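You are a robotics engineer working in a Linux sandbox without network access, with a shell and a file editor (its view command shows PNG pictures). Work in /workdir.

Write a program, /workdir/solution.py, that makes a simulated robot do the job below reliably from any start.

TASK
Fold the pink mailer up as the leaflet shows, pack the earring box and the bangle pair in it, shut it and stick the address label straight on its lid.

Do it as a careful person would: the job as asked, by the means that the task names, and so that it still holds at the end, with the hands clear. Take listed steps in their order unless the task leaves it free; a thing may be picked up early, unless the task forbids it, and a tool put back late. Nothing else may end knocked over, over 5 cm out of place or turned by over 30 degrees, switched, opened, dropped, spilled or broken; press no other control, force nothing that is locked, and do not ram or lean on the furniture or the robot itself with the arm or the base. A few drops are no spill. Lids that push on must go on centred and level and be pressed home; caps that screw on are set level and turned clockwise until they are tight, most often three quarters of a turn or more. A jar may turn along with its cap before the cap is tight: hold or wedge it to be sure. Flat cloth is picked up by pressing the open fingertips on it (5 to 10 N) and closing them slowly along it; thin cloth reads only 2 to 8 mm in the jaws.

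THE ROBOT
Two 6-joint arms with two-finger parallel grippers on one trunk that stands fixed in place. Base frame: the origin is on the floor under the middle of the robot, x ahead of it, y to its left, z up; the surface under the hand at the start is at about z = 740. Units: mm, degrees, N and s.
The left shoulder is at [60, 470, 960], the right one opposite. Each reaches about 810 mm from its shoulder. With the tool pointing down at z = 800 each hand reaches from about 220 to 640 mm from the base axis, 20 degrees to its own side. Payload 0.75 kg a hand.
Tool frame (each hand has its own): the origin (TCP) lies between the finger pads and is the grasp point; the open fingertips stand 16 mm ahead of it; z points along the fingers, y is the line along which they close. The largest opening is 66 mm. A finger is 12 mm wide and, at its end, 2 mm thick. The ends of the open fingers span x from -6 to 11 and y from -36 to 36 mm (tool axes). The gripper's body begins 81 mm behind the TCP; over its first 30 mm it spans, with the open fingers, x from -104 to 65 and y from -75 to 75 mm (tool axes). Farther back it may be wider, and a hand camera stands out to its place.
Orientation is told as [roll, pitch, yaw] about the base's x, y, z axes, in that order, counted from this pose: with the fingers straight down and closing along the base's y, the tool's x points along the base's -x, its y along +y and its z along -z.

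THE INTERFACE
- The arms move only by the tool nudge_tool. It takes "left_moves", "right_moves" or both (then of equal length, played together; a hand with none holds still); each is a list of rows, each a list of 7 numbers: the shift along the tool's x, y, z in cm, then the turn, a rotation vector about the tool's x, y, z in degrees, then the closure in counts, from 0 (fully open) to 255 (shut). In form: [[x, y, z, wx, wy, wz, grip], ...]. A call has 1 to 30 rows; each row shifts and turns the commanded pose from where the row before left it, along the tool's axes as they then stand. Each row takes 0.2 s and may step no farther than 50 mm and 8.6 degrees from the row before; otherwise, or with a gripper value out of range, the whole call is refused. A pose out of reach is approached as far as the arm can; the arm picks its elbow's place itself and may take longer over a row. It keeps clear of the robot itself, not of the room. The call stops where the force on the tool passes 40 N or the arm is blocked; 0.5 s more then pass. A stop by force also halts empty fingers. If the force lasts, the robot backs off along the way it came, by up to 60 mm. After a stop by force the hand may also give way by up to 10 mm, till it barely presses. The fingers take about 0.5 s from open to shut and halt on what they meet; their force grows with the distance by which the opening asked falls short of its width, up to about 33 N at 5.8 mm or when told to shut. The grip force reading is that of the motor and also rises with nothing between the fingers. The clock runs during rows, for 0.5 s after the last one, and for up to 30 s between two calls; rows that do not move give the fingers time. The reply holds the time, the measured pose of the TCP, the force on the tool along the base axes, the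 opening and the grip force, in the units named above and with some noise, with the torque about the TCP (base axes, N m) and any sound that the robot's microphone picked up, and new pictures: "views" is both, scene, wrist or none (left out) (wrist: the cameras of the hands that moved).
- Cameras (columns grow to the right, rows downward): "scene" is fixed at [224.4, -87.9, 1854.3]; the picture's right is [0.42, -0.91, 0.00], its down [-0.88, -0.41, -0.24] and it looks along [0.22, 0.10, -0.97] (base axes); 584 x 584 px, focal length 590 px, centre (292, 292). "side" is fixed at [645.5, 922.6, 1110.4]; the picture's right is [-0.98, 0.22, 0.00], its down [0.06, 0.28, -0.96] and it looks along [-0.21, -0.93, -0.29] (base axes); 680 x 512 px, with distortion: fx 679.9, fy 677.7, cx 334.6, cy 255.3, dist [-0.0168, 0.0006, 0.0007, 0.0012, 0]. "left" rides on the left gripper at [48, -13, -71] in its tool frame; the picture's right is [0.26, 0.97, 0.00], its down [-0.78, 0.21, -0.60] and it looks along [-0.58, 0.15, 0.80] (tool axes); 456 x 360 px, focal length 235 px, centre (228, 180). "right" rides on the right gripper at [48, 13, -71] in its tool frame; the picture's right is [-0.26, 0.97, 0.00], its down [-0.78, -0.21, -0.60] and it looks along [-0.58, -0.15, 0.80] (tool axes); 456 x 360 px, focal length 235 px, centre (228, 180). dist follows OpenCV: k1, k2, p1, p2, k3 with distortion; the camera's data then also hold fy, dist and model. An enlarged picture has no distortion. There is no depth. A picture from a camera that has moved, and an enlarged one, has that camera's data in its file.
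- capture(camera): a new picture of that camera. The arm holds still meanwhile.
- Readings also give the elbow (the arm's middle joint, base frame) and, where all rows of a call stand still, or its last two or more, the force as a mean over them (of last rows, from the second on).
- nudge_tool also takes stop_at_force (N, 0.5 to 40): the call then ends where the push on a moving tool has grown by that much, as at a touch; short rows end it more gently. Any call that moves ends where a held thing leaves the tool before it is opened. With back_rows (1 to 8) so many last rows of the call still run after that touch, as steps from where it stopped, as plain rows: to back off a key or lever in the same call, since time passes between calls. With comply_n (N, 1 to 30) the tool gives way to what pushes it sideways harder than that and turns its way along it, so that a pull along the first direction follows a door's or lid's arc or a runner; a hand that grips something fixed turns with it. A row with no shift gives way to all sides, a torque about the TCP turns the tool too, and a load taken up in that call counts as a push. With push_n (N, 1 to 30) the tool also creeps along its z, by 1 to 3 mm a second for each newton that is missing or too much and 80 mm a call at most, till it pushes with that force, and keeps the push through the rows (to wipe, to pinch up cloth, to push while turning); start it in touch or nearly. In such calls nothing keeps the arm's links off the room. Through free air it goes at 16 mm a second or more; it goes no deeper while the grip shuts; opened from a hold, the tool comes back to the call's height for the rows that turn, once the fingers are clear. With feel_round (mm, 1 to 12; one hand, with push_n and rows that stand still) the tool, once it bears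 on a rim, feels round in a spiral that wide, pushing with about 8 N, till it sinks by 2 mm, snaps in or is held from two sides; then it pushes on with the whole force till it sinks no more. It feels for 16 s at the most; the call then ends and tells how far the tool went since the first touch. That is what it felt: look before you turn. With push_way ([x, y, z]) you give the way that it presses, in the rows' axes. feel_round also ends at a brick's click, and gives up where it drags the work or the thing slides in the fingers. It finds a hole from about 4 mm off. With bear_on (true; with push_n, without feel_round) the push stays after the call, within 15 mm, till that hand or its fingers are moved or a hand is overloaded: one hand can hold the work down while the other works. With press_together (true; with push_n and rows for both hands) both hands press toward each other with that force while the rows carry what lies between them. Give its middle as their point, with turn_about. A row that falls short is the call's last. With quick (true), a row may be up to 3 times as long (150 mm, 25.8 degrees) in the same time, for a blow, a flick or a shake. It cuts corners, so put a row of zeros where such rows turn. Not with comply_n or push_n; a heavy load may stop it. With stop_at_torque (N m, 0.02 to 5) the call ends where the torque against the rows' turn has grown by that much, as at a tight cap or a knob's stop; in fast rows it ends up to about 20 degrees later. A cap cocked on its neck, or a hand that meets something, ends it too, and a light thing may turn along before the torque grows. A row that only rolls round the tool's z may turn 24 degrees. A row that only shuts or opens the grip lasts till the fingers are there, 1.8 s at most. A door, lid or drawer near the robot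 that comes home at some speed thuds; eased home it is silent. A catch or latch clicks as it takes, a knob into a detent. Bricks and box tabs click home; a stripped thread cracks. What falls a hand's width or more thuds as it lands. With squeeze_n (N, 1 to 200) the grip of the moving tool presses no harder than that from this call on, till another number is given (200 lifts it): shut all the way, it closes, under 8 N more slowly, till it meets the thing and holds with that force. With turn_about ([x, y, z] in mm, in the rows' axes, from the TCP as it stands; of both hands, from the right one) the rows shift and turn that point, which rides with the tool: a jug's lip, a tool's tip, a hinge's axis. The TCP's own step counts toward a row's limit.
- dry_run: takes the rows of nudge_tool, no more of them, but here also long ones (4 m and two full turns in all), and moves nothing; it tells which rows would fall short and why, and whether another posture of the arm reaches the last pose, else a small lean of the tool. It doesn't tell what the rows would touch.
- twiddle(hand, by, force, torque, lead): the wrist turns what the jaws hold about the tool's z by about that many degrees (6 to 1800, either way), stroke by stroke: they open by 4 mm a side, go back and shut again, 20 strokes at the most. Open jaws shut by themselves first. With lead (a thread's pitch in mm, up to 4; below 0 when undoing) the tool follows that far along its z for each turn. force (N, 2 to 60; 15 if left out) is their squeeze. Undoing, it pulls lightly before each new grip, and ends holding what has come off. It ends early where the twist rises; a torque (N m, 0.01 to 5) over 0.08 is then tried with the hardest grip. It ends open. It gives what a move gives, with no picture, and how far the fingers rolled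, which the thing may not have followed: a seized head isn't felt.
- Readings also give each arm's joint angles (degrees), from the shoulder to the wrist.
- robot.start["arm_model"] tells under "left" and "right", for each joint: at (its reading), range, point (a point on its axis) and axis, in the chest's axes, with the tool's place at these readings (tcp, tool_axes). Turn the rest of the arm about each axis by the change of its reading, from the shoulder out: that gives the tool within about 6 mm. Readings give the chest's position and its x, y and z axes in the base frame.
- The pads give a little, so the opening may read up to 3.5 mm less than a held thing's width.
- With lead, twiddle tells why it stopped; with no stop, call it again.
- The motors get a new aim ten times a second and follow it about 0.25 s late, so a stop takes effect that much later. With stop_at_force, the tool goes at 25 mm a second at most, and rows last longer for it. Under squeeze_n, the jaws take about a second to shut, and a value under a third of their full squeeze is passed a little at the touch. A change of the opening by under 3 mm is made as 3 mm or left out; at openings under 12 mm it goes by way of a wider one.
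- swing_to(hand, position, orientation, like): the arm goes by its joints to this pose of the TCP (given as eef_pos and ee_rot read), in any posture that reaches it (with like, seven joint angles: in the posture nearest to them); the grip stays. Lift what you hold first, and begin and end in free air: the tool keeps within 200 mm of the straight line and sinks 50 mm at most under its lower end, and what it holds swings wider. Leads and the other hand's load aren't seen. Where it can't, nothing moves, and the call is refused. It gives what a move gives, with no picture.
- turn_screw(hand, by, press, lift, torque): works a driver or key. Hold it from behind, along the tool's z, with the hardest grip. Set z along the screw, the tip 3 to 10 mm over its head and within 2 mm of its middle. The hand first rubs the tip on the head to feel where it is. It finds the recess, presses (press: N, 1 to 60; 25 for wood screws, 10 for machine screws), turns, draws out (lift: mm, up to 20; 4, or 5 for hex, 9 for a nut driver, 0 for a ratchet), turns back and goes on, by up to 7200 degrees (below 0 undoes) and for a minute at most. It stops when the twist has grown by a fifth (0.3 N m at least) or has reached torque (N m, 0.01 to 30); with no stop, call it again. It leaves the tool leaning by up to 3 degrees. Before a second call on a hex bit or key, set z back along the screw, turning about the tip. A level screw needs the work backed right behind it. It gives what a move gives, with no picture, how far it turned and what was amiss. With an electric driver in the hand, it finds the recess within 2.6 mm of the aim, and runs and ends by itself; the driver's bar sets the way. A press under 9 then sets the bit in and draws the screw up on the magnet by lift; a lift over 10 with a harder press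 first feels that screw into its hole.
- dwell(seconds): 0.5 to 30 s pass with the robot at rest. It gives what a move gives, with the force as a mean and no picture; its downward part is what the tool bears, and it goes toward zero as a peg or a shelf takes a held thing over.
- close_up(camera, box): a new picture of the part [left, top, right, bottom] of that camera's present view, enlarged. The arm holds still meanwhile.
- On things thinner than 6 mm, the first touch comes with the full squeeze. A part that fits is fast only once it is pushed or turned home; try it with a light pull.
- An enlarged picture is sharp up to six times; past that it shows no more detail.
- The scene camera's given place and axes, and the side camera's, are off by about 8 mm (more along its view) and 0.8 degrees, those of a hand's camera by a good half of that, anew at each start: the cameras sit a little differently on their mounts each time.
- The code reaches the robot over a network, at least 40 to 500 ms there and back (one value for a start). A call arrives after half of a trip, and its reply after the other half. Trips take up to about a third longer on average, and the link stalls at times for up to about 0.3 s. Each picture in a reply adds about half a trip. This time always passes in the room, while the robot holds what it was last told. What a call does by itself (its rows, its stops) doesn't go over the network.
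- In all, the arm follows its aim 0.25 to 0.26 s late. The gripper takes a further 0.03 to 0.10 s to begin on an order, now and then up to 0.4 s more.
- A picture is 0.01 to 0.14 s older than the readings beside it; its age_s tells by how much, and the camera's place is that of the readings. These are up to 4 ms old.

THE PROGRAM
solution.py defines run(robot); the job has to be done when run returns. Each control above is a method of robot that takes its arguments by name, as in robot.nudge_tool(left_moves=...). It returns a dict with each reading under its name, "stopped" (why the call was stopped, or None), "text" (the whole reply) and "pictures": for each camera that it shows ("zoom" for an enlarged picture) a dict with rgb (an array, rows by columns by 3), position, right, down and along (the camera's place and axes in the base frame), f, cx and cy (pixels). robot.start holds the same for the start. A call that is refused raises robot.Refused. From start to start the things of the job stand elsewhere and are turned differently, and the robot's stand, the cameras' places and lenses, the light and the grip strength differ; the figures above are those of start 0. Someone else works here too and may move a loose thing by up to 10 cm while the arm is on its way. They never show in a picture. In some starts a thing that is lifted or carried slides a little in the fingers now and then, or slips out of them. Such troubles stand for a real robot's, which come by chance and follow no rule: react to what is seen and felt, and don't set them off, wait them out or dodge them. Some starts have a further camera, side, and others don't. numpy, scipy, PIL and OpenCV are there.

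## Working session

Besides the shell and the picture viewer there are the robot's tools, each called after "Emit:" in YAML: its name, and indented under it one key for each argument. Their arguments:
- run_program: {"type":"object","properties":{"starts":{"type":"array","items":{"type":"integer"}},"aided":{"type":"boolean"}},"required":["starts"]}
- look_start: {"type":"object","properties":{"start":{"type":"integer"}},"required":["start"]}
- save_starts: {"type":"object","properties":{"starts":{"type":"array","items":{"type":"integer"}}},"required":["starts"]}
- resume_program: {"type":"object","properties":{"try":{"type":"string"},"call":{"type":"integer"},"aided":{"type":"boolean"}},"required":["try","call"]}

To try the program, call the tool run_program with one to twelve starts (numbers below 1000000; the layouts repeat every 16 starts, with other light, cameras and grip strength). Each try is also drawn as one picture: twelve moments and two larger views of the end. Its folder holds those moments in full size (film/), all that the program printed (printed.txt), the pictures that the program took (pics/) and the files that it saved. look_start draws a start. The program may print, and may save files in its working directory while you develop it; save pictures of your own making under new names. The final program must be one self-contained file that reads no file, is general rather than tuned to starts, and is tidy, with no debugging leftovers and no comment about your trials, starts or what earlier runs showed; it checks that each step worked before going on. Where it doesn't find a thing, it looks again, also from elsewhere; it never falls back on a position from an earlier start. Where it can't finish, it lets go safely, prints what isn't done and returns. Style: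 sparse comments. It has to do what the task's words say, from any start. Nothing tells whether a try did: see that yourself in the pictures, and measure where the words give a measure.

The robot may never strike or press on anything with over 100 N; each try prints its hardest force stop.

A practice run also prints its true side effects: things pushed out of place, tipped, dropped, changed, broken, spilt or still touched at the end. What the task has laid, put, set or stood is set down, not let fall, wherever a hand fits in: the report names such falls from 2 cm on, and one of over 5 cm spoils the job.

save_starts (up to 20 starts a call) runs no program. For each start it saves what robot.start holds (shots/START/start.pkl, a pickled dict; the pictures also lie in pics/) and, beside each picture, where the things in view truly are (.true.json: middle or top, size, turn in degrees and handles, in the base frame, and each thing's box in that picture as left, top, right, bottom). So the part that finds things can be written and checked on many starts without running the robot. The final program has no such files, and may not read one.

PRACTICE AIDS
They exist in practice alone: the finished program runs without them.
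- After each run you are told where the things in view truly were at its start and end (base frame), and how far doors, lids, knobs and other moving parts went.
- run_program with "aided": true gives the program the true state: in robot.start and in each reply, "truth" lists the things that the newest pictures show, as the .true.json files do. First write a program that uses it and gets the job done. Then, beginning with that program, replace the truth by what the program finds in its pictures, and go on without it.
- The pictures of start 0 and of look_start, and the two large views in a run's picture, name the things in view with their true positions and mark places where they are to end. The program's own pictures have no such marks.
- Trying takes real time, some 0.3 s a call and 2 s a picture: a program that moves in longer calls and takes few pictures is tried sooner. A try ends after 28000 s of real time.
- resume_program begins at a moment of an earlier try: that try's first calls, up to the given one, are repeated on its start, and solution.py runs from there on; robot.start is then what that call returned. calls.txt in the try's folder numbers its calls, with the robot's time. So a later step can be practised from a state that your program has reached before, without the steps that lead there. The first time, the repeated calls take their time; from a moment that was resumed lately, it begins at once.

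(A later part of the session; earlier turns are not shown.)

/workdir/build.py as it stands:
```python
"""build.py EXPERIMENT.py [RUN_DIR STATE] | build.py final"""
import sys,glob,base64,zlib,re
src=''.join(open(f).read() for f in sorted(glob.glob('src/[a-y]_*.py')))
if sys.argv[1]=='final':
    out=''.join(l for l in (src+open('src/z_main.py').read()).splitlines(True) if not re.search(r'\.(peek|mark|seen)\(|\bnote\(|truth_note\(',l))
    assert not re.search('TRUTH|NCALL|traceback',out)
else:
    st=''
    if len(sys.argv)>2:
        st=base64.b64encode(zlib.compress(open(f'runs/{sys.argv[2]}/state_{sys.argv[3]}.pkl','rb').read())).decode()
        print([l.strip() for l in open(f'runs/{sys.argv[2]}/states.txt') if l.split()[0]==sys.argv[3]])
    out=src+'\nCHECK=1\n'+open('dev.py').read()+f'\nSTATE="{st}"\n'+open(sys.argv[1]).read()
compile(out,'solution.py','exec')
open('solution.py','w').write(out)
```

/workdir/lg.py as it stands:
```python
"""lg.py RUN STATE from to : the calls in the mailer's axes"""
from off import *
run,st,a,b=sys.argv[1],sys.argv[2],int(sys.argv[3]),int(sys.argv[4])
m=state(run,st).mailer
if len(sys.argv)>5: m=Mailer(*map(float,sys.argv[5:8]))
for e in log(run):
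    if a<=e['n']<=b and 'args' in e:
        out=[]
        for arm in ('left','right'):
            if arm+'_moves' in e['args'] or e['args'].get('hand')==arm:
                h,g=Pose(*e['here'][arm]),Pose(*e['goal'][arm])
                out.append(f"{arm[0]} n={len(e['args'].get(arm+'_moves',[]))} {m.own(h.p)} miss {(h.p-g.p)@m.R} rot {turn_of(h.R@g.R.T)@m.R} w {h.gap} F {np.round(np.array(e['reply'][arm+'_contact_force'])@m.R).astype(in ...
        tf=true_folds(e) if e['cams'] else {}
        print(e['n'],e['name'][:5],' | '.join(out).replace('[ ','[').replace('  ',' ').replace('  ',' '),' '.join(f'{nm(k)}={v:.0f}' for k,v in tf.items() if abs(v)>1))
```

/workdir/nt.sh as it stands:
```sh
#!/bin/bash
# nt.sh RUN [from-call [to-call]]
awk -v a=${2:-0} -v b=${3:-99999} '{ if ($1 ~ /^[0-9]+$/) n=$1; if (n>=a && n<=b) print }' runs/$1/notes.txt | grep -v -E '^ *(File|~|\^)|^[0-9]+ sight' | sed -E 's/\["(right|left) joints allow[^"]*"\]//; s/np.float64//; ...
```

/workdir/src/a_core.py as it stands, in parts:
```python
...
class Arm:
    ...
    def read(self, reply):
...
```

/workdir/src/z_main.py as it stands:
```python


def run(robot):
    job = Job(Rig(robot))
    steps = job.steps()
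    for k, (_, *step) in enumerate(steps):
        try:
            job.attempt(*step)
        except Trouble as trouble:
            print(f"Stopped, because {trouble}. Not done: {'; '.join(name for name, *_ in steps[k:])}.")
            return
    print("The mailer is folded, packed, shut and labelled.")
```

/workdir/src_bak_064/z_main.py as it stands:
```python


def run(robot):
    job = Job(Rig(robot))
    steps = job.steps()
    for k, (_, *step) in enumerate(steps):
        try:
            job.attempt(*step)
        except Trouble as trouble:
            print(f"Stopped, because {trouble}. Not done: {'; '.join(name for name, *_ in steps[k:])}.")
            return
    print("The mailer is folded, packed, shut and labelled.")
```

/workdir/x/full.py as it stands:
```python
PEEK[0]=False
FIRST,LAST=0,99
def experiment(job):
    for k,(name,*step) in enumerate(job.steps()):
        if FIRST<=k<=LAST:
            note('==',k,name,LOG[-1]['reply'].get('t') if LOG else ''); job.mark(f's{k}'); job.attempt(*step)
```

```bash
cd /workdir && cat t24.py; for s in 200 209 210; do echo == $s; ls runs/065_start$s/pics | grep png | tr '\n' ' ' | cut -c300-; echo; tail -n +205 runs/065_start$s/calls.txt | awk '{printf "%s:%d:%s ", $1,$2,substr($4,1,2)}'; echo; done
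```

```text
from off import *
S=shots(sys.argv[1]); a,b=int(sys.argv[2]),int(sys.argv[3])
ims=[cam.rgb for e,c,cam in S if a<=e['n']<=b and c!='scene']
print([(e['n'],c) for e,c,cam in S if a<=e['n']<=b])
tile(ims[:6],3,420)
== 200
62_scene.png 064_scene.png 065_zoom.png 079_zoom.png 115_zoom.png 116_zoom.png 128_zoom.png 157_zoom.png 159_zoom.png 165_zoom.png 176_zoom.png 184_zoom.png 193_zoom.png 230_zoom.png 243_zoom.png 255_zoom.png 265_zoom.png 302_zoom.png 303_scene.png 304_zoom.png 309_zoom.png 310_scene.png 311_zoom.png 

205:457:nu 206:457:cl 207:461:nu 208:464:sw 209:467:nu 210:468:nu 211:475:nu 212:475:nu 213:480:dw 214:482:nu 215:484:nu 216:487:nu 217:487:cl 218:492:nu 219:495:nu 220:496:nu 221:502:nu 222:507:dw 223:508:nu 224:510:nu 225:512:nu 226:512:cl 227:517:sw 228:519:nu 229:521:nu 230:522:nu 231:523:nu 232:529:nu 233:531:nu 234:533:nu 235:534:nu 236:535:nu 237:536:nu 238:543:nu 239:544:nu 240:546:nu 241:550:nu 242:553:nu 243:554:nu 244:557:nu 245:558:nu 246:560:nu 247:564:nu 248:566:nu 249:569:nu 250:572:nu 251:574:nu 252:575:sw 253:577:nu 254:580:nu 255:583:nu 256:584:sw 257:586:nu 258:589:nu 259:592:nu 260:592:cl 261:594:ca 262:594:cl 263:596:sw 264:597:nu 265:598:sw 266:599:nu 267:599:cl 268:600:ca 269:601:cl 270:603:sw 271:604:nu 272:604:sw 273:605:nu 
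== 209
65_scene.png 067_scene.png 068_zoom.png 084_zoom.png 117_zoom.png 118_zoom.png 130_zoom.png 159_zoom.png 160_zoom.png 168_zoom.png 179_zoom.png 187_zoom.png 196_zoom.png 232_zoom.png 242_zoom.png 254_zoom.png 264_zoom.png 293_zoom.png 294_scene.png 295_zoom.png 305_zoom.png 306_scene.png 332_zoom.png 333_scene.png 334_zoom.png 339_zoom.png 340_scene.png 

205:486:nu 206:488:nu 207:495:nu 208:496:nu 209:500:dw 210:503:nu 211:504:nu 212:507:nu 213:508:cl 214:513:nu 215:516:nu 216:517:nu 217:524:nu 218:528:dw 219:530:nu 220:532:nu 221:534:nu 222:534:cl 223:539:sw 224:541:nu 225:543:nu 226:544:nu 227:545:nu 228:552:nu 229:554:nu 230:556:nu 231:557:nu 232:558:nu 233:560:nu 234:566:nu 235:568:nu 236:570:nu 237:574:nu 238:577:nu 239:582:nu 240:584:nu 241:585:sw 242:587:nu 243:590:nu 244:593:nu 245:594:sw 246:596:nu 247:599:nu 248:602:nu 249:602:cl 250:602:ca 251:603:cl 252:606:nu 253:608:nu 254:609:nu 255:610:nu 256:612:nu 257:614:nu 258:615:nu 259:617:nu 260:618:nu 261:618:cl 262:620:ca 263:623:nu 264:624:nu 265:625:nu 266:626:nu 267:627:nu 268:634:nu 269:636:nu 270:639:nu 271:639:nu 272:641:nu 273:642:nu 274:643:nu 275:644:nu 276:651:nu 277:653:nu 278:654:nu 279:655:sw 280:657:nu 281:660:nu 282:663:nu 283:664:sw 284:666:nu 285:669:nu 286:671:nu 287:671:cl 288:672:ca 289:672:cl 290:675:nu 291:677:nu 292:679:nu 293:681:nu 294:681:cl 295:684:ca 296:686:nu 297:687:nu 298:689:nu 299:695:nu 300:697:nu 301:700:nu 302:701:nu 303:702:nu 304:709:nu 305:711:nu 306:712:nu 307:713:sw 308:715:nu 309:719:nu 310:721:nu 311:722:sw 312:724:nu 313:727:nu 314:729:nu 
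== 210
67_scene.png 069_scene.png 070_zoom.png 086_zoom.png 097_zoom.png 108_zoom.png 146_zoom.png 147_zoom.png 159_zoom.png 187_zoom.png 188_zoom.png 197_zoom.png 208_zoom.png 216_zoom.png 225_zoom.png 263_zoom.png 275_zoom.png 288_zoom.png 297_zoom.png 355_zoom.png 402_zoom.png 

205:519:nu 206:523:nu 207:525:nu 208:529:nu 209:531:nu 210:533:sw 211:534:sw 212:536:nu 213:539:nu 214:541:nu 215:545:nu 216:548:nu 217:551:nu 218:552:cl 219:559:nu 220:562:nu 221:565:nu 222:567:nu 223:569:nu 224:570:nu 225:572:nu 226:574:nu 227:576:nu 228:579:nu 229:580:nu 230:581:cl 231:585:nu 232:589:sw 233:591:nu 234:593:nu 235:600:nu 236:601:nu 237:606:dw 238:609:nu 239:611:nu 240:614:nu 241:615:cl 242:620:nu 243:623:nu 244:625:nu 245:632:nu 246:637:dw 247:639:nu 248:641:nu 249:644:nu 250:644:cl 251:650:sw 252:652:nu 253:654:nu 254:655:nu 255:662:nu 256:664:nu 257:667:nu 258:668:nu 259:670:nu 260:676:nu 261:679:nu 262:680:nu 263:685:nu 264:688:nu 265:694:nu 266:697:nu 267:699:nu 268:701:nu 269:705:nu 270:707:nu 271:711:nu 272:714:nu 273:717:nu 274:719:nu 275:722:nu 276:725:nu 277:727:nu 278:729:nu 279:732:nu 280:735:nu 281:737:nu 282:741:nu 283:745:nu 284:748:nu 285:751:nu 286:753:nu 287:755:nu 288:758:nu 289:761:nu 290:763:nu 291:767:nu 292:772:nu 293:774:nu 294:777:nu 295:779:nu 296:782:nu 297:785:nu 298:787:sw 299:789:nu 300:793:nu 301:796:nu 302:797:sw 303:798:nu 304:798:cl 305:803:nu 306:806:nu 307:807:nu 308:809:nu 309:811:nu 310:812:nu 311:815:nu 312:817:nu 313:821:nu 314:824:nu 315:827:nu 316:830:nu 317:833:nu 318:835:nu 319:838:nu 320:841:nu 321:843:nu 322:846:nu 323:849:nu 324:851:nu 325:853:nu 326:857:nu 327:861:nu 328:864:nu 329:867:nu 330:869:nu 331:872:nu 332:875:nu 333:877:nu 334:879:nu 335:884:nu 336:888:nu 337:890:nu 338:893:nu 339:895:nu 340:898:nu 341:901:nu 342:903:sw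 343:905:nu 344:908:nu 345:911:nu 346:913:sw 347:914:nu 348:914:cl 349:919:nu 350:921:nu 351:923:nu 352:924:nu 353:926:nu 354:928:nu 355:930:nu 356:933:nu 357:937:nu 358:939:nu 359:943:nu 360:946:nu 361:949:nu 362:951:nu 363:954:nu 364:957:nu 365:959:nu 366:962:nu 367:965:nu 368:967:nu 369:969:nu 370:973:nu 371:977:nu 372:980:nu 373:983:nu 374:985:nu 375:987:nu 376:990:nu 377:993:nu 378:995:nu 379:999:nu 380:1001:sw 381:1003:nu 382:1006:nu 383:1009:nu 384:1011:sw 385:1013:nu 386:1016:nu 387:1020:nu 
```

```bash
cd /workdir && grep -n "def lift_side" -A 42 src/d_hand.py && cat nn.sh
```

```text
250:    def lift_side(self):
251-        """Break a side flap's three creases: pry up its end, raise it by that, and fold its top over in a deeper grip."""
252-        def behind_flap(fold):
253-            return self.outer_pad(on_flap(0, fold / 6, fold * 5 / 6, 60) - 22 * ray(70), 70, Y, 30)
254-
255-        def by_end(rise, gap=CARD):
256-            down = 70 - rise / 21
257-            return self.outer_pad(on_flap(rise, (down - rise) / 6, (down - rise) * 5 / 6, 26), down, Y, gap)._replace(gap=gap - CARD)
258-
259-        def by_top(rise, down, gap=CARD):
260-            return self.outer_pad(on_flap(rise, down - rise, 0, -4.5), down, Y, gap)._replace(gap=gap - CARD)
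261-
262-        def deepen():
263-            for push in (6, 10):
264-                self.move([by_end(84, 16), self.pressing(by_top(84, 66, 16), -push * ray(66))], 4, rest=1)
265-                self.job.peek("slid", (self.arm.name,))
266-                if self.arm.here.p[2] < by_top(84, 66, 16).p[2] + 5:
267-                    return self.pinch(by_top(84, 66))
268-            return False
269-
270-        ahead = [behind_flap(50), by_end(11), by_top(84, 66), by_top(6, 102)]
271-        self.pry([150, -22, 0], 62, Y, 60, ahead)
272-        self.pry([150, -22, 0], 62, Y, 36, ahead, let_go=False)
273-        self.move([behind_flap(50), behind_flap(70)], 7)
274-        if not self.pinch(by_end(11)):
275-            raise Trouble("the side flap was missed")
276-        self.job.peek("side pinched", (self.arm.name,))
277-        self.move([by_end(rise) for rise in (20, 30, 40, 50, 60, 68, 76, 84)], 7)
278-        self.job.peek("raised", (self.arm.name,))
279-        if deepen():
280-            self.job.peek("deep", (self.arm.name,))
281-            self.move([by_top(72, 78), by_top(60, 86), by_top(45, 92), by_top(25, 98), by_top(6, 102)], 6, rest=10)
282-            self.job.peek("top over", (self.arm.name, "side"))
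283-            self.move([by_top(20, 96), by_top(40, 90)], 8)
284-            self.job.peek("back", (self.arm.name,))
285-        loose = self.arm.goal._replace(gap=24)
286-        self.move([loose, behind(loose, 75)], 9)
287-        self.job.peek("free", (self.arm.name, "side"))
288-
289-    def roll_side(self):
290-        """Draw a loosened side flap over the ears and squeeze its tab home; tells whether it clicked."""
291-        def drawing(rise, top, inner, out, down, gap):
292-            return self.inner_pad(on_flap(rise, top, inner, out), down, spin(slope(down), (90 - down) / 2) @ Y, gap)
#!/bin/bash
# compact notes: truth on the same line
W=400 ./nt.sh "$@" | sed -E 's/ \| R [^T]*$//; s/ (Lw|Rw|lid)=-?[12]\b//g; s/ (Rbe|Rfe)=-[0-9]+//g' | awk '{printf "%s%s", ($2=="T:"?" ":"\n"), $0}' | cut -c1-${WW:-190}; echo
```

```bash
cd /workdir && python3 - <<'E'
import cv2,numpy as np
fs=['200/pics/265_zoom','200/pics/302_zoom','209/pics/264_zoom','209/pics/293_zoom','210/pics/297_zoom','210/pics/355_zoom']
ims=[cv2.resize(cv2.imread(f'runs/065_start{f}.png'),(420,420)) for f in fs]
cv2.imwrite('a.png',np.vstack([np.hstack(ims[0::2]),np.hstack(ims[1::2])]))
E
python3 - <<'E'
s=open('/workdir/x/full.py').read().replace('0,99','0,4')
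open('/workdir/x/to4.py','w').write(s)
E
python3 build.py x/to4.py
```

```text
(no output)
```

View /workdir/a.png

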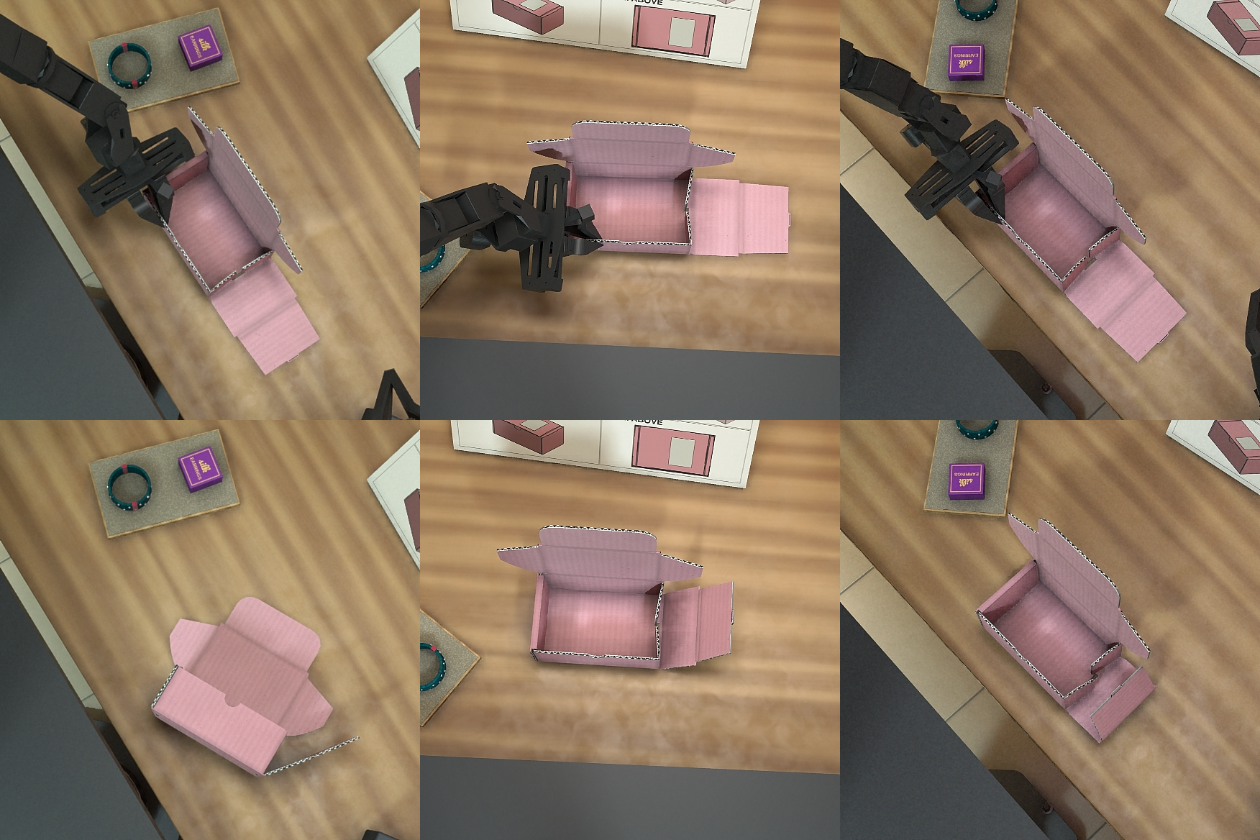

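Emit:
run_program:
  starts: [200,209,210]
  aided: true

```text
start 200: the program ran to its end; ended at 616 s after 264 calls; force stops 0; side effects: none; picture: runs/066_start200/film.png
truly, at the start (base frame, mm): pink mailer middle [308.0, -62.0, 741.0], turned -73.0 degrees; earring box middle [494.0, 299.0, 760.0], turned -101.0 degrees; pink mailer inside top [312.0, -61.0, 743.0], turned -73.0 degrees; bangle pair middle [394.0, 329.0, 761.0], turned -107.0 degrees; address label middle [365.0, -367.0, 815.0], turned -56.0 degrees; pink mailer left lid wing middle [438.0, 77.0, 741.0], turned to 0.0 degrees (shut 90.0, open 0.0); pink mailer left back ear middle [357.0, 60.0, 741.0], turned to 0.0 degrees (shut 90.0, open 0.0); pink mailer left inner wall middle [255.0, 114.0, 741.0], turned to -0.0 degrees (shut 90.0, open 0.0); order board middle [442.0, 314.0, 745.0], turned -107.0 degrees; pink mailer left wall top middle [265.0, 82.0, 741.0], turned to -0.0 degrees (shut 90.0, open 0.0); pink mailer left outer wall middle [275.0, 48.0, 741.0], turned to -0.0 degrees (shut 90.0, open 0.0); pink mailer lid middle [466.0, -14.0, 741.0], turned to -0.0 degrees (shut 90.0, open 0.0); pink mailer right outer wall middle [341.0, -172.0, 741.0], turned to -0.0 degrees (shut 90.0, open 0.0); pink mailer back wall middle [388.0, -38.0, 741.0], turned to -0.0 degrees (shut 90.0, open 0.0); pink mailer right front ear middle [259.0, -183.0, 741.0], turned to -0.0 degrees (shut 90.0, open 0.0); pink mailer right wall top middle [351.0, -205.0, 741.0], turned to -0.0 degrees (shut 90.0, open 0.0)
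truly, at the end (base frame, mm): pink mailer middle [365.0, 69.0, 741.0], turned -89.0 degrees; earring box middle [494.0, 299.0, 760.0], turned -101.0 degrees; pink mailer inside top [369.0, 69.0, 743.0], turned -89.0 degrees; bangle pair middle [394.0, 329.0, 761.0], turned -107.0 degrees; address label middle [365.0, -367.0, 815.0], turned -56.0 degrees; label feeder middle [404.0, -340.0, 777.0], turned -56.0 degrees; order board middle [442.0, 314.0, 745.0], turned -107.0 degrees; pink mailer left lid wing middle [413.0, 166.0, 854.0], turned to 1.1 degrees (shut 90.0, open 0.0); pink mailer left wall top middle [363.0, 149.0, 805.0], turned to 80.6 degrees (shut 90.0, open 0.0); pink mailer left back ear middle [392.0, 150.0, 772.0], turned to 89.5 degrees (shut 90.0, open 0.0); pink mailer tuck flap middle [415.0, 71.0, 932.0], turned to -0.0 degrees (shut 90.0, open 0.0); pink mailer left outer wall middle [362.0, 153.0, 773.0], turned to 89.6 degrees (shut 90.0, open 0.0); pink mailer left inner wall middle [363.0, 146.0, 775.0], turned to 98.7 degrees (shut 90.0, open 0.0); pink mailer left front ear middle [334.0, 149.0, 772.0], turned to 89.5 degrees (shut 90.0, open 0.0); pink mailer lid middle [416.0, 71.0, 854.0], turned to 0.8 degrees (shut 90.0, open 0.0); pink mailer right lid wing middle [419.0, -24.0, 854.0], turned to -0.9 degrees (shut 90.0, open 0.0)
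truly, parts that move: pink mailer left lid wing turns from 90 (shut) to 0 (open) degrees: 0 at the start, 0 to 3.4 on the way, 1.1 at the end; pink mailer left back ear turns from 90 (shut) to 0 (open) degrees: 0 at the start, -38 to 167.1 on the way, 89.5 at the end; pink mailer left inner wall turns from 90 (shut) to 0 (open) degrees: -0 at the start, -11.6 to 109 on the way, 98.7 at the end; pink mailer left wall top turns from 90 (shut) to 0 (open) degrees: -0 at the start, -5.9 to 98.4 on the way, 80.6 at the end; pink mailer left outer wall turns from 90 (shut) to 0 (open) degrees: -0 at the start, -0.1 to 90.2 on the way, 89.6 at the end; pink mailer lid turns from 90 (shut) to 0 (open) degrees: -0 at the start, -0 to 1.5 on the way, 0.8 at the end; pink mailer right outer wall turns from 90 (shut) to 0 (open) degrees: -0 at the start, -5.5 to 90.5 on the way, 89.6 at the end; pink mailer back wall turns from 90 (shut) to 0 (open) degrees: -0 at the start, -0 to 146 on the way, 89.7 at the end

start 209: the program ran to its end; ended at 699 s after 282 calls; force stops 1, the hardest at 40 N; side effects: none; picture: runs/066_start209/film.png
truly, at the start (base frame, mm): pink mailer middle [290.0, 32.0, 741.0], turned -78.0 degrees; earring box middle [358.0, 451.0, 760.0], turned -30.0 degrees; pink mailer inside top [294.0, 32.0, 743.0], turned -78.0 degrees; bangle pair middle [297.0, 365.0, 761.0], turned -36.0 degrees; address label middle [396.0, -325.0, 815.0], turned -67.0 degrees; order board middle [326.0, 406.0, 745.0], turned -36.0 degrees; pink mailer right outer wall middle [315.0, -81.0, 741.0], turned to -0.0 degrees (shut 90.0, open 0.0); pink mailer front wall middle [209.0, 14.0, 741.0], turned to 0.0 degrees (shut 90.0, open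 0.0); pink mailer right front ear middle [232.0, -86.0, 741.0], turned to -0.0 degrees (shut 90.0, open 0.0); pink mailer back wall middle [371.0, 49.0, 741.0], turned to -0.0 degrees (shut 90.0, open 0.0); pink mailer right wall top middle [322.0, -115.0, 741.0], turned to -0.0 degrees (shut 90.0, open 0.0); pink mailer right back ear middle [392.0, -51.0, 741.0], turned to 0.0 degrees (shut 90.0, open 0.0); pink mailer right inner wall middle [330.0, -148.0, 741.0], turned to -0.0 degrees (shut 90.0, open 0.0); pink mailer left outer wall middle [265.0, 144.0, 741.0], turned to -0.0 degrees (shut 90.0, open 0.0); pink mailer left front ear middle [188.0, 114.0, 741.0], turned to -0.0 degrees (shut 90.0, open 0.0); pink mailer left lid wing middle [430.0, 160.0, 741.0], turned to 0.0 degrees (shut 90.0, open 0.0)
truly, at the end (base frame, mm): pink mailer middle [360.0, 95.0, 741.0], turned -89.0 degrees; earring box middle [358.0, 451.0, 760.0], turned -30.0 degrees; pink mailer inside top [364.0, 95.0, 743.0], turned -89.0 degrees; bangle pair middle [297.0, 365.0, 761.0], turned -36.0 degrees; address label middle [396.0, -325.0, 815.0], turned -67.0 degrees; label feeder middle [440.0, -306.0, 777.0], turned -67.0 degrees; order board middle [326.0, 406.0, 745.0], turned -36.0 degrees; pink mailer left lid wing middle [412.0, 190.0, 854.0], turned to 1.0 degrees (shut 90.0, open 0.0); pink mailer left wall top middle [359.0, 175.0, 805.0], turned to 82.0 degrees (shut 90.0, open 0.0); pink mailer left back ear middle [389.0, 175.0, 772.0], turned to 89.5 degrees (shut 90.0, open 0.0); pink mailer left outer wall middle [359.0, 178.0, 773.0], turned to 89.6 degrees (shut 90.0, open 0.0); pink mailer tuck flap middle [416.0, 95.0, 932.0], turned to -0.6 degrees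 (shut 90.0, open 0.0); pink mailer left inner wall middle [359.0, 171.0, 775.0], turned to 97.3 degrees (shut 90.0, open 0.0); pink mailer left front ear middle [330.0, 174.0, 772.0], turned to 89.5 degrees (shut 90.0, open 0.0); pink mailer right lid wing middle [411.0, 0.0, 854.0], turned to 8.3 degrees (shut 90.0, open 0.0); pink mailer lid middle [414.0, 95.0, 854.0], turned to -1.1 degrees (shut 90.0, open 0.0)
truly, parts that move: pink mailer right outer wall turns from 90 (shut) to 0 (open) degrees: -0 at the start, -4.1 to 90.6 on the way, 89.6 at the end; pink mailer front wall turns from 90 (shut) to 0 (open) degrees: 0 at the start, 0 to 147.6 on the way, 89.8 at the end; pink mailer right front ear turns from 90 (shut) to 0 (open) degrees: -0 at the start, -34.3 to 164.1 on the way, 89.5 at the end; pink mailer back wall turns from 90 (shut) to 0 (open) degrees: -0 at the start, -0.2 to 146.4 on the way, 89.4 at the end; pink mailer right wall top turns from 90 (shut) to 0 (open) degrees: -0 at the start, -8.1 to 98.9 on the way, 82.2 at the end; pink mailer right back ear turns from 90 (shut) to 0 (open) degrees: 0 at the start, -29.1 to 171.6 on the way, 89.5 at the end; pink mailer right inner wall turns from 90 (shut) to 0 (open) degrees: -0 at the start, -7.5 to 99.8 on the way, 97.1 at the end; pink mailer left outer wall turns from 90 (shut) to 0 (open) degrees: -0 at the start, -0.1 to 90.5 on the way, 89.6 at the end

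start 210: the program ran to its end; ended at 738 s after 269 calls; force stops 0; side effects: none; picture: runs/066_start210/film.png
truly, at the start (base frame, mm): pink mailer middle [357.0, 43.0, 741.0], turned -62.0 degrees; earring box middle [422.0, 333.0, 760.0], turned 138.0 degrees; pink mailer inside top [361.0, 45.0, 743.0], turned -62.0 degrees; bangle pair middle [500.0, 403.0, 761.0], turned 132.0 degrees; address label middle [389.0, -361.0, 815.0], turned -53.0 degrees; pink mailer right front ear middle [334.0, -86.0, 741.0], turned to -0.0 degrees (shut 90.0, open 0.0); pink mailer right outer wall middle [412.0, -58.0, 741.0], turned to -0.0 degrees (shut 90.0, open 0.0); pink mailer right wall top middle [428.0, -89.0, 741.0], turned to -0.0 degrees (shut 90.0, open 0.0); pink mailer front wall middle [285.0, 4.0, 741.0], turned to 0.0 degrees (shut 90.0, open 0.0); pink mailer right inner wall middle [444.0, -119.0, 741.0], turned to -0.0 degrees (shut 90.0, open 0.0); pink mailer right back ear middle [478.0, -9.0, 741.0], turned to 0.0 degrees (shut 90.0, open 0.0); pink mailer left back ear middle [381.0, 172.0, 741.0], turned to 0.0 degrees (shut 90.0, open 0.0); pink mailer left wall top middle [287.0, 175.0, 741.0], turned to -0.0 degrees (shut 90.0, open 0.0); pink mailer back wall middle [431.0, 82.0, 741.0], turned to -0.0 degrees (shut 90.0, open 0.0); pink mailer left inner wall middle [271.0, 205.0, 741.0], turned to -0.0 degrees (shut 90.0, open 0.0); pink mailer left outer wall middle [303.0, 145.0, 741.0], turned to -0.0 degrees (shut 90.0, open 0.0)
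truly, at the end (base frame, mm): pink mailer middle [354.0, 74.0, 741.0], turned -89.0 degrees; earring box middle [422.0, 333.0, 760.0], turned 138.0 degrees; pink mailer inside top [358.0, 74.0, 743.0], turned -89.0 degrees; bangle pair middle [500.0, 403.0, 761.0], turned 132.0 degrees; address label middle [389.0, -361.0, 815.0], turned -53.0 degrees; label feeder middle [427.0, -332.0, 777.0], turned -53.0 degrees; order board middle [463.0, 370.0, 745.0], turned 132.0 degrees; pink mailer left lid wing middle [403.0, 170.0, 854.0], turned to 1.1 degrees (shut 90.0, open 0.0); pink mailer left wall top middle [352.0, 154.0, 805.0], turned to 83.0 degrees (shut 90.0, open 0.0); pink mailer left back ear middle [381.0, 155.0, 772.0], turned to 89.5 degrees (shut 90.0, open 0.0); pink mailer tuck flap middle [408.0, 75.0, 932.0], turned to 0.0 degrees (shut 90.0, open 0.0); pink mailer left outer wall middle [352.0, 158.0, 773.0], turned to 89.6 degrees (shut 90.0, open 0.0); pink mailer left inner wall middle [352.0, 150.0, 775.0], turned to 96.3 degrees (shut 90.0, open 0.0); pink mailer left front ear middle [323.0, 153.0, 772.0], turned to 89.5 degrees (shut 90.0, open 0.0); pink mailer right lid wing middle [406.0, -20.0, 854.0], turned to 6.5 degrees (shut 90.0, open 0.0); pink mailer lid middle [406.0, 75.0, 854.0], turned to -1.0 degrees (shut 90.0, open 0.0)
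truly, parts that move: pink mailer right front ear turns from 90 (shut) to 0 (open) degrees: -0 at the start, -35.8 to 164.3 on the way, 89.5 at the end; pink mailer right outer wall turns from 90 (shut) to 0 (open) degrees: -0 at the start, -6.8 to 90.5 on the way, 89.6 at the end; pink mailer right wall top turns from 90 (shut) to 0 (open) degrees: -0 at the start, -6.8 to 98.5 on the way, 80.8 at the end; pink mailer front wall turns from 90 (shut) to 0 (open) degrees: 0 at the start, -0.3 to 148.1 on the way, 89.7 at the end; pink mailer right inner wall turns from 90 (shut) to 0 (open) degrees: -0 at the start, -6.2 to 108.7 on the way, 98.5 at the end; pink mailer right back ear turns from 90 (shut) to 0 (open) degrees: 0 at the start, -29.7 to 172 on the way, 89.5 at the end; pink mailer left back ear turns from 90 (shut) to 0 (open) degrees: 0 at the start, -37.9 to 165.7 on the way, 89.5 at the end; pink mailer left wall top turns from 90 (shut) to 0 (open) degrees: -0 at the start, -9.1 to 98.1 on the way, 83 at the end
```

```bash
cd /workdir; for s in 200 209 210; do echo == $s; cat runs/066_start$s/states.txt | tr '\n' ' '; echo; a=$(grep '^s4' runs/066_start$s/states.txt | cut -d' ' -f2); WW=200 ./nn.sh 066_start$s $a 400 | grep -v '^$' | tail -n 45; done
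```

```text
== 200
s0 0 s1 55 s2 96 s3 131 earsl 164 liftedl 185 s4 198 earsr 230 liftedr 250 end 264 
198 == 4 lock the right side wall 451.2
199 look 367 -19 -91.9 s=0.85 T: Lt=80 | [2.6 0.1 1. ] -0 0
210 look 363 68 -88.7 s=0.88 T: B=89 Li=99 Lt=80 | [1.1 1.1 2. ] -0 0
217 ear over L [-35.6 -52.9 44.9] miss [5.6 6.3 10.6] w 2.4 F [1 0 14]
221 look 364 69 -89.0 s=0.70 Rbe=97 T: B=90 Li=99 Lt=80 Rbe=95 | [1. -0.5 2. ] -0 0
226 ear over R [48.7 -36.1 14.1] miss [3.2 6.5 0.8] w 0.0 F [2 0 2] 
230 look 364 69 -88.9 s=0.70 Rbe=97 Rfe=97 T: B=90 Li=99 Lt=80 Rbe=95 Rfe=96 | [1.3 -0.3 2. ] -0 0
237 pried L [-35.3 -54.6 44.8] miss [4.3 6.2 10.4] w 2.4 F [0 -1 13]
238 released R [191.8 -21.4 55.7] miss [-0.3 0.6 0.6] w 65.5 F [-2 1 -2] 
241 pried R [163.1 -23. 48.2] miss [4.5 4.2 0.4] w 65.8 F [2 1 -2] 
243 side pinched R [158.1 -22. 43. ] miss [-2.6 -0. 2.7] w 2.1 F [-4 3 0] 
244 raised R [103.7 -22.4 94.2] miss [2.1 -0.4 -0.4] w 2.1 F [5 -3 3] 
245 slid R [80.3 -22.4 75.7] miss [-5.1 5.5 14.4] w 12.2 F [4 -2 12] 
246 slid R [81.9 -25.4 68.9] miss [-3.9 6.4 12.6] w 12.6 F [4 -2 10] 
247 deep R [90.3 -25.6 67. ] miss [-0.6 -3.6 0.7] w 2.4 F [-2 0 0] 
248 top over R [144.1 -24. 14.2] miss [-1.2 -2. 3.7] w 2.4 F [2 -3 5] 
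249 back R [131.3 -24.4 43.9] miss [-0.2 -2.4 -0.4] w 2.4 F [-2 1 0] 
250 free R [132.7 -21.6 119.3] miss [1.2 0.4 -0.1] w 24.5 F [0 0 -2] 
253 drawn R [90.5 -20.5 55.1] miss [-0.5 1.5 2.8] w 58.1 F [4 -3 4] 
254 ironed R [71.6 -18.5 48. ] miss [-3.6 6.7 9. ] w 34.3 F [2 0 5] 
255 low R [66.6 -19.2 11.9] miss [-1.9 -0.2 2.9] w 32.2 F [3 -2 3] 
256  SOUND ['stopped in row 8 (right hand): the held thing left the tool; the commanded pose is now the measured one']
260  SOUND ['heard: click']
260 squeezed R [78.7 -20. 5.6] miss [-2.9 0. 3.8] w 9.4 F [-1 -1 6] ['heard: click']
== 209
s0 0 s1 55 s2 123 s3 159 earsl 189 liftedl 207 s4 220 earsr 250 liftedr 268 end 282 
220 == 4 lock the right side wall 533.7
221 look 365 -9 -90.3 s=0.80 T: Lt=82 Rw=6 | [0. -2.2 1. ] -1 0
230 look 360 92 -89.6 s=0.86 T: B=89 Li=98 Lt=82 | [-1.1 -1.7 2. ] -0 0
237 ear over L [-37.1 -52.8 44. ] miss [3.6 3.6 8.6] w 2.3 F [-1 -1 12]
241 look 361 93 -89.5 s=0.72 Rbe=101 T: B=90 Li=98 Lt=82 Rbe=100 | [-0.3 -1.9 2. ] -0 0
246 ear over R [46.5 -39. 14.3] miss [1.1 4.3 0.9] w 0.0 F [2 0 1] ['stops so far: 1, the hardest at 40 N']
250 look 361 93 -89.4 s=0.72 Rbe=101 Rfe=97 T: B=90 Li=98 Lt=82 Rbe=100 Rfe=96 | [0. -1.9 2. ] -1 0
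256 pried L [-37.1 -53. 43.9] miss [2.7 4.6 8.5] w 2.3 F [-1 0 14]
257 released R [190.5 -21.2 53.4] miss [-1.6 0.8 -1.6] w 65.5 F [-3 2 -1] ['stops so far: 1, the hardest at 40 N']
260 pried R [160.8 -24.3 45.5] miss [2.1 3.4 -2.5] w 65.8 F [2 0 -2] ['stops so far: 1, the hardest at 40 N']
262 side pinched R [153.1 -23.1 40.9] miss [-7.6 -1.1 0.6] w 2.1 F [-7 2 -1] ['stops so far: 1, the hardest at 40 N']
263 raised L [-36.8 -52.7 44.7] miss [2.9 4.8 9.3] w 2.3 F [-3 -1 16]
264 slid L [-37.7 -52.4 43.4] miss [2.1 5.2 8. ] w 2.3 F [-1 0 13]
265 deep L [-38.6 -51.8 43.5] miss [1.2 5.7 8.1] w 2.3 F [-2 -1 15]
266 top over L [-37.4 -52.9 43.3] miss [2.4 4.6 7.9] w 2.1 F [-1 0 10]
267 back R [132.5 -22.5 42.4] miss [1. -0.5 -2. ] w 2.3 F [-2 2 -1] ['stops so far: 1, the hardest at 40 N']
268 free R [131.1 -21.7 116.5] miss [-0.4 0.3 -2.9] w 24.2 F [-1 0 -1] ['stops so far: 1, the hardest at 40 N']
271 drawn R [90.4 -19.8 54.3] miss [-0.6 2.2 2. ] w 58.0 F [5 -2 4] ['stops so far: 1, the hardest at 40 N']
272 ironed R [71.1 -18.5 47.2] miss [-4.4 6.7 8.7] w 35.0 F [2 -1 5] ['stops so far: 1, the hardest at 40 N']
273 low L [-37.9 -52.4 43.1] miss [1.9 5.1 7.7] w 2.1 F [-1 0 12]
274  SOUND ['heard: click', 'stopped in row 7 (right hand): the held thing left the tool; the commanded pose is now the measured one']
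278 squeezed R [78. -21.2 6.2] miss [-3.7 -1.2 4.6] w 9.7 F [3 -2 7] ['stops so far: 1, the hardest at 40 N']
== 210
s0 0 s1 55 s2 101 s3 136 earsl 169 liftedl 187 s4 201 earsr 234 liftedr 255 end 269 
201 == 4 lock the right side wall 540.5
202 look 368 -23 -90.0 s=0.83 T: Rw=4 | [-1.5 -8.1 1. ] -0 0
214 look 360 70 -90.0 s=0.84 T: B=89 Li=96 Lt=83 | [-2.2 -8.7 2. ] -0 0
221 ear over L [-36.5 -51.8 45.1] miss [4.4 5. 10.7] w 2.0 F [0 0 15]
225 look 360 70 -89.7 s=0.75 Rbe=102 T: B=90 Li=96 Lt=83 Rbe=101 | [-2.1 -8. 2. ] 1 0
230 ear over R [48.2 -38.5 13.6] miss [2.5 4.1 0.3] w 0.0 F [3 0 2] 
234 look 360 70 -89.6 s=0.73 Rbe=102 Rfe=98 T: B=90 Li=96 Lt=83 Rbe=101 Rfe=96 | [-1.9 -8. 2. ] 1 0
239 pried R [149.4 -26.6 59.9] miss [5.9 1.6 -0.9] w 66.0 F [4 -1 2] 
240 released R [192.2 -22.3 55. ] miss [0.1 -0.3 -0.1] w 66.0 F [-2 2 -2] 
246 pried L [-37.2 -51.4 44.9] miss [3.8 5.6 10.4] w 2.0 F [0 -1 16]
248 side pinched R [158.7 -23.7 41.2] miss [-2. -1.7 0.9] w 2.0 F [-6 2 0] 
249 raised L [-37.8 -50.8 44.9] miss [3.1 6.2 10.5] w 2.0 F [-3 0 18]
250 slid R [81. -23.2 74.8] miss [-4.6 4.5 13.4] w 12.8 F [4 -1 12] 
251 slid R [86.6 -30.3 59.4] miss [0.4 1.2 3. ] w 13.5 F [5 -2 4] 
252 deep R [96.8 -27.8 57.4] miss [5.9 -5.8 -8.9] w 2.8 F [0 0 -4] 
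253 top over L [-36.8 -50.5 45. ] miss [4.1 6.5 10.5] w 2.0 F [1 0 15]
254 back R [133.6 -27.4 41.9] miss [2.1 -5.4 -2.4] w 2.2 F [-2 0 -1] 
255 free R [134.3 -21.7 117.3] miss [2.8 0.3 -2.1] w 24.2 F [-1 -1 -2] 
258 drawn R [90.5 -23.4 54.4] miss [-0.5 -1.4 2.1] w 58.0 F [3 -2 4] 
259 ironed R [70.5 -19.5 51.5] miss [-4.9 5.7 12.5] w 34.0 F [3 -1 8] 
260 low R [65.6 -20.5 12. ] miss [-2.9 -1.5 3. ] w 35.2 F [2 -2 2] 
261  SOUND ['stopped in row 7 (right hand): the held thing left the tool; the commanded pose is now the measured one']
265  SOUND ['heard: click']
265 squeezed R [78.9 -20.1 7.2] miss [-2.8 -0.1 5.4] w 9.2 F [-1 -1 6] ['heard: click']
```

```bash
cd /workdir && cat > seq.py <<'E'
import sys
L=[l.split() for l in open(f'runs/{sys.argv[1]}/calls.txt')]
a,b=int(sys.argv[2]),int(sys.argv[3])
print(' '.join(f"{L[i][0]}:{float(L[i][1])-float(L[i-1][1]):.1f}{'' if L[i][3][0]=='n' else L[i][3][:2]}" for i in range(a-1,min(b,len(L)))))
E
python3 seq.py 066_start200 230 264; python3 seq.py 065_start200 226 256; echo; python3 seq.py 066_start209 250 282; python3 seq.py 065_start209 222 245;echo; python3 seq.py 066_start210 234 269;  python3 seq.py 065_start210 250 300; python3 lg.py 066_start200 liftedr 231 252; ls runs/065_start200/film; cat runs/065_start200/pics/302_zoom.json | head -c 600
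```

```text
230:0.1cl 231:5.1sw 232:2.0 233:1.4 234:1.0 235:1.1 236:6.7 237:1.8 238:2.0 239:0.8 240:1.4 241:6.4 242:1.9 243:1.5 244:3.8 245:3.2 246:5.1 247:1.6 248:6.3 249:1.6 250:2.8 251:1.9 252:1.8 253:3.6 254:2.1 255:3.0 256:2.3 257:0.9sw 258:0.8sw 259:1.0 260:2.7 261:2.2 262:3.1 263:2.8 264:2.8
226:0.1cl 227:4.7sw 228:2.0 229:1.4 230:1.0 231:1.0 232:6.7 233:1.8 234:2.0 235:0.8 236:1.4 237:1.0 238:6.3 239:1.8 240:1.4 241:3.9 242:3.2 243:1.4 244:2.8 245:1.3 246:1.8 247:3.7 248:2.2 249:3.0 250:2.6 251:2.4 252:0.8sw 253:2.0 254:3.2 255:2.7 256:1.3sw

250:0.2cl 251:5.4sw 252:2.1 253:1.5 254:1.2 255:6.8 256:2.1 257:2.1 258:1.0 259:1.5 260:6.6 261:2.0 262:1.5 263:4.0 264:3.3 265:1.6 266:6.4 267:1.8 268:2.9 269:2.0 270:1.9 271:3.8 272:2.1 273:3.7 274:2.8 275:0.9sw 276:1.0sw 277:1.3 278:2.8 279:2.3 280:3.2 281:2.8 282:2.9
222:0.3cl 223:4.6sw 224:2.2 225:1.5 226:1.1 227:1.2 228:6.7 229:2.1 230:2.2 231:0.9 232:1.5 233:1.1 234:6.6 235:1.9 236:1.6 237:3.9 238:3.4 239:5.1 240:2.0 241:1.0sw 242:2.0 243:3.3 244:2.8 245:1.0sw

234:0.5cl 235:5.7sw 236:2.4 237:1.8 238:7.1 239:2.2 240:2.5 241:1.2 242:1.9 243:1.4 244:1.4 245:1.3 246:6.7 247:2.2 248:1.8 249:4.2 250:3.6 251:5.5 252:2.1 253:6.6 254:2.0 255:3.2 256:2.3 257:2.2 258:4.0 259:2.5 260:3.4 261:2.6 262:1.2sw 263:1.3sw 264:1.6 265:3.0 266:2.7 267:3.5 268:3.2 269:3.2
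250:0.4cl 251:5.6sw 252:2.4 253:1.8 254:1.4 255:7.0 256:2.3 257:2.3 258:1.2 259:1.8 260:6.6 261:2.2 262:1.8 263:4.2 264:3.7 265:5.4 266:3.6 267:1.6 268:2.2 269:4.0 270:2.4 271:3.4 272:3.0 273:3.1 274:2.1 275:2.6 276:3.0 277:2.2 278:2.6 279:3.0 280:2.2 281:2.5 282:4.0 283:3.8 284:2.6 285:3.0 286:2.2 287:2.6 288:3.0 289:2.2 290:2.6 291:4.2 292:4.2 293:2.6 294:2.9 295:2.4 296:2.6 297:3.4 298:1.2sw 299:2.3 300:3.7
231 swing r n=0 [354.4 22.7 198.5] miss [93.4 -18.4 -90.5] rot [-17.3 -28.1 -13.3] w 0.0 F [-1 1 -2] 
232 nudge r n=7 [192.4 -23.8 54.9] miss [0.2 -1.8 -0.1] rot [-0.1 -0.2 0.4] w 65.5 F [2 -1 0] 
233 nudge r n=4 [186.2 -22.6 15.5] miss [1.1 -0.6 0.9] rot [-0. -0.2 -0.3] w 65.5 F [1 -2 2] 
234 nudge r n=2 [184.7 -23.1 13.8] miss [-0.4 -1.1 -0.8] rot [-0.1 0.1 0.3] w 65.5 F [2 -2 1] 
235 nudge r n=2 [184.4 -21.3 14.6] miss [-0.7 0.7 0.1] rot [-0. 0.1 0.2] w 65.5 F [0 -1 -2] 
236 nudge r n=30 [161.9 -21.6 51.4] miss [18.7 6.9 -9.2] rot [0.4 0.3 -0.2] w 66.1 F [4 1 -1] 
237 nudge r n=6 [148.8 -24.3 59.6] miss [5.6 4.1 -1. ] rot [-0.2 -0.2 -0.3] w 66.1 F [5 -2 0] 
238 nudge r n=7 [191.8 -21.4 55.7] miss [-0.3 0.6 0.6] rot [-0.1 0.3 -0.1] w 65.5 F [-2 1 -2] 
239 nudge r n=1 [192. -21.6 55.5] miss [-0.1 0.4 0.4] rot [-0.1 0.3 -0.1] w 65.5 F [-2 2 -1] 
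240 nudge r n=4 [185.7 -22.8 14.8] miss [0.5 -0.8 0.2] rot [-0.4 -0.2 -0.3] w 65.5 F [2 -1 2] 
241 nudge r n=28 [163.1 -23. 48.2] miss [4.5 4.2 0.4] rot [-0. -0.3 -0.1] w 65.8 F [2 1 -2] 
242 nudge r n=6 [156.8 -20.8 42.8] miss [3.4 1.2 -0.4] rot [-0.2 -0.2 0.2] w 30.4 F [4 -2 1] 
243 nudge r n=4 [158.1 -22. 43. ] miss [-2.6 -0. 2.7] rot [0.1 0.4 0.1] w 2.1 F [-4 3 0] 
244 nudge r n=16 [103.7 -22.4 94.2] miss [2.1 -0.4 -0.4] rot [-0.1 -0.5 0.3] w 2.1 F [5 -3 3] 
245 nudge r n=13 [80.3 -22.4 75.7] miss [-5.1 5.5 14.4] rot [0.9 1.5 -0.5] w 12.2 F [4 -2 12] 
246 nudge r n=22 [81.9 -25.4 68.9] miss [-3.9 6.4 12.6] rot [0.9 1.5 -0.4] w 12.6 F [4 -2 10] 
247 nudge r n=5 [90.3 -25.6 67. ] miss [-0.6 -3.6 0.7] rot [-0.3 -0.1 0.5] w 2.4 F [-2 0 0] 
248 nudge r n=28 [144.1 -24. 14.2] miss [-1.2 -2. 3.7] rot [-0.1 0.2 0.4] w 2.4 F [2 -3 5] 
249 nudge r n=5 [131.3 -24.4 43.9] miss [-0.2 -2.4 -0.4] rot [-0.4 -0.5 0.4] w 2.4 F [-2 1 0] 
250 nudge r n=10 [132.7 -21.6 119.3] miss [1.2 0.4 -0.1] rot [-0.2 -0. 0.4] w 24.5 F [0 0 -2] 
251 nudge r n=6 [186.5 -20.6 123.3] miss [-0.1 1.4 -0.9] rot [-0.2 -0.1 0.3] w 40.2 F [-2 1 0] 
252 nudge r n=6 [180.1 -24.2 46.6] miss [3.5 -2.2 -2.6] rot [-0.6 -0.6 0.1] w 40.2 F [1 -2 1] 
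00_0s.png
01_24s.png
02_63s.png
03_72s.png
04_99s.png
05_146s.png
06_191s.png
07_285s.png
08_353s.png
09_445s.png
10_594s.png
11_606s.png
{"position": [242.5, -98.1, 1787.7], "right": [0.8528, -0.5222, 0.0], "down": [-0.5177, -0.8456, -0.1303], "along": [0.068, 0.1111, -0.9915], "f": 1033.3, "cx": 262.7, "cy": 396.4, "age_s": 0.014}
```

```bash
cd /workdir && for r in runs/063_* runs/064_*; do python3 - "$r" <<'E'
import sys,re
r=sys.argv[1]
t=open(r+'/notes.txt').read().split('\n')
out=[]
for l in t:
    if re.match(r'\d+ (slid|deep) ',l):
        parts=re.findall(r'([LR]) \[([^\]]*)\] miss \[[^\]]*\] w ([\d.]+)',l)
        for s,p,w in parts:
            p=[float(v) for v in p.split()]
            if abs(p[0])>60: out.append(f"{l.split()[1][0]}{s}{abs(p[0]):.0f},{p[2]:.0f}")
print(r[5:],' '.join(out))
E
done; ls runs/065_start207/pics | grep png | tail -n 14 | tr '\n' ' '; python3 - <<'E'
import cv2,numpy as np,glob
fs=sorted(glob.glob('/workdir/runs/065_start207/pics/*.png'))[-10:]
ims=[cv2.resize(cv2.imread(f),(320,320)) for f in fs]
cv2.imwrite('/workdir/a.png',np.vstack([np.hstack(ims[:5]),np.hstack(ims[5:])]))
E
python3 seq.py 065_start207 425 487
```

```text
063_start11 sL84,67 dL92,66 sR83,72 dR90,71
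063_start15 sL84,66 dL90,65 sR84,67 dR90,66
063_start2 sL82,69 dL90,67 sR80,74 sR80,68 dR91,64
063_start22 sL86,68 dL93,66 sR80,74 dR90,67
063_start24 sL78,74 sL86,59 dL96,59 sR79,76 sR81,69 dR90,66
063_start26 sL78,74 dL89,70 sR86,66 dR91,65
063_start33 sL83,67 dL90,65 sR82,68 dR90,66
063_start4 sL86,65 dL93,63 sR78,77 sR84,65 dR91,65
064_start101 sL84,68 dL91,67 sR81,74 sR87,57 dR95,55
064_start103 sL88,63 dL94,61 sR79,73 dR88,69
064_start108 sL78,75 sL86,60 dL95,59 sR81,73 dR91,66
064_start110 sL87,67 dL95,66 sR82,74 sR83,67 dR88,66
064_start112 sL82,68 dL89,66 sR79,74 sR87,58 dR97,54
064_start115 sL80,74 dL89,69 sR82,73 dR90,70
064_start121 sL84,65 dL90,64 sR82,67 dR89,65
064_start125 sL85,68 dL94,66 sR84,66 dR90,65
064_start127 sL79,72 dL89,66 sR81,74 sR82,68 dR90,67
064_start132 sL82,72 dL90,68 sR93,64 dR97,62
064_start139 sL81,68 dL90,65 sR92,60 dR98,57
064_start22 sL80,75 sL88,58 dL99,56 sR86,66 dR93,64
471_zoom.png 474_scene.png 477_zoom.png 489_zoom.png 490_zoom.png 495_zoom.png 496_zoom.png 500_zoom.png 504_zoom.png 506_zoom.png 519_zoom.png 528_zoom.png 538_zoom.png 539_zoom.png 425:4.4 426:2.0 427:0.1cl 428:1.5 429:1.0 430:1.0 431:1.3 432:1.0 433:1.0 434:2.2 435:2.0 436:2.8 437:6.6 438:2.6 439:0.1cl 440:0.1cl 441:2.2 442:1.0 443:1.0 444:1.0 445:0.1cl 446:0.1cl 447:0.9 448:1.0 449:1.0 450:0.1cl 451:1.0 452:1.0 453:1.0 454:0.1cl 455:1.1 456:0.0cl 457:6.8 458:2.4 459:3.4 460:1.8 461:3.6 462:1.4 463:3.2 464:1.0 465:3.0 466:1.4 467:3.2 468:0.1cl 469:3.6 470:5.0 471:3.6 472:3.6 473:3.6 474:5.4 475:1.4 476:3.8 477:0.1cl 478:3.9 479:5.0 480:3.6 481:3.6 482:3.6 483:5.4 484:1.4 485:3.8 486:0.1cl 487:0.2cl
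```

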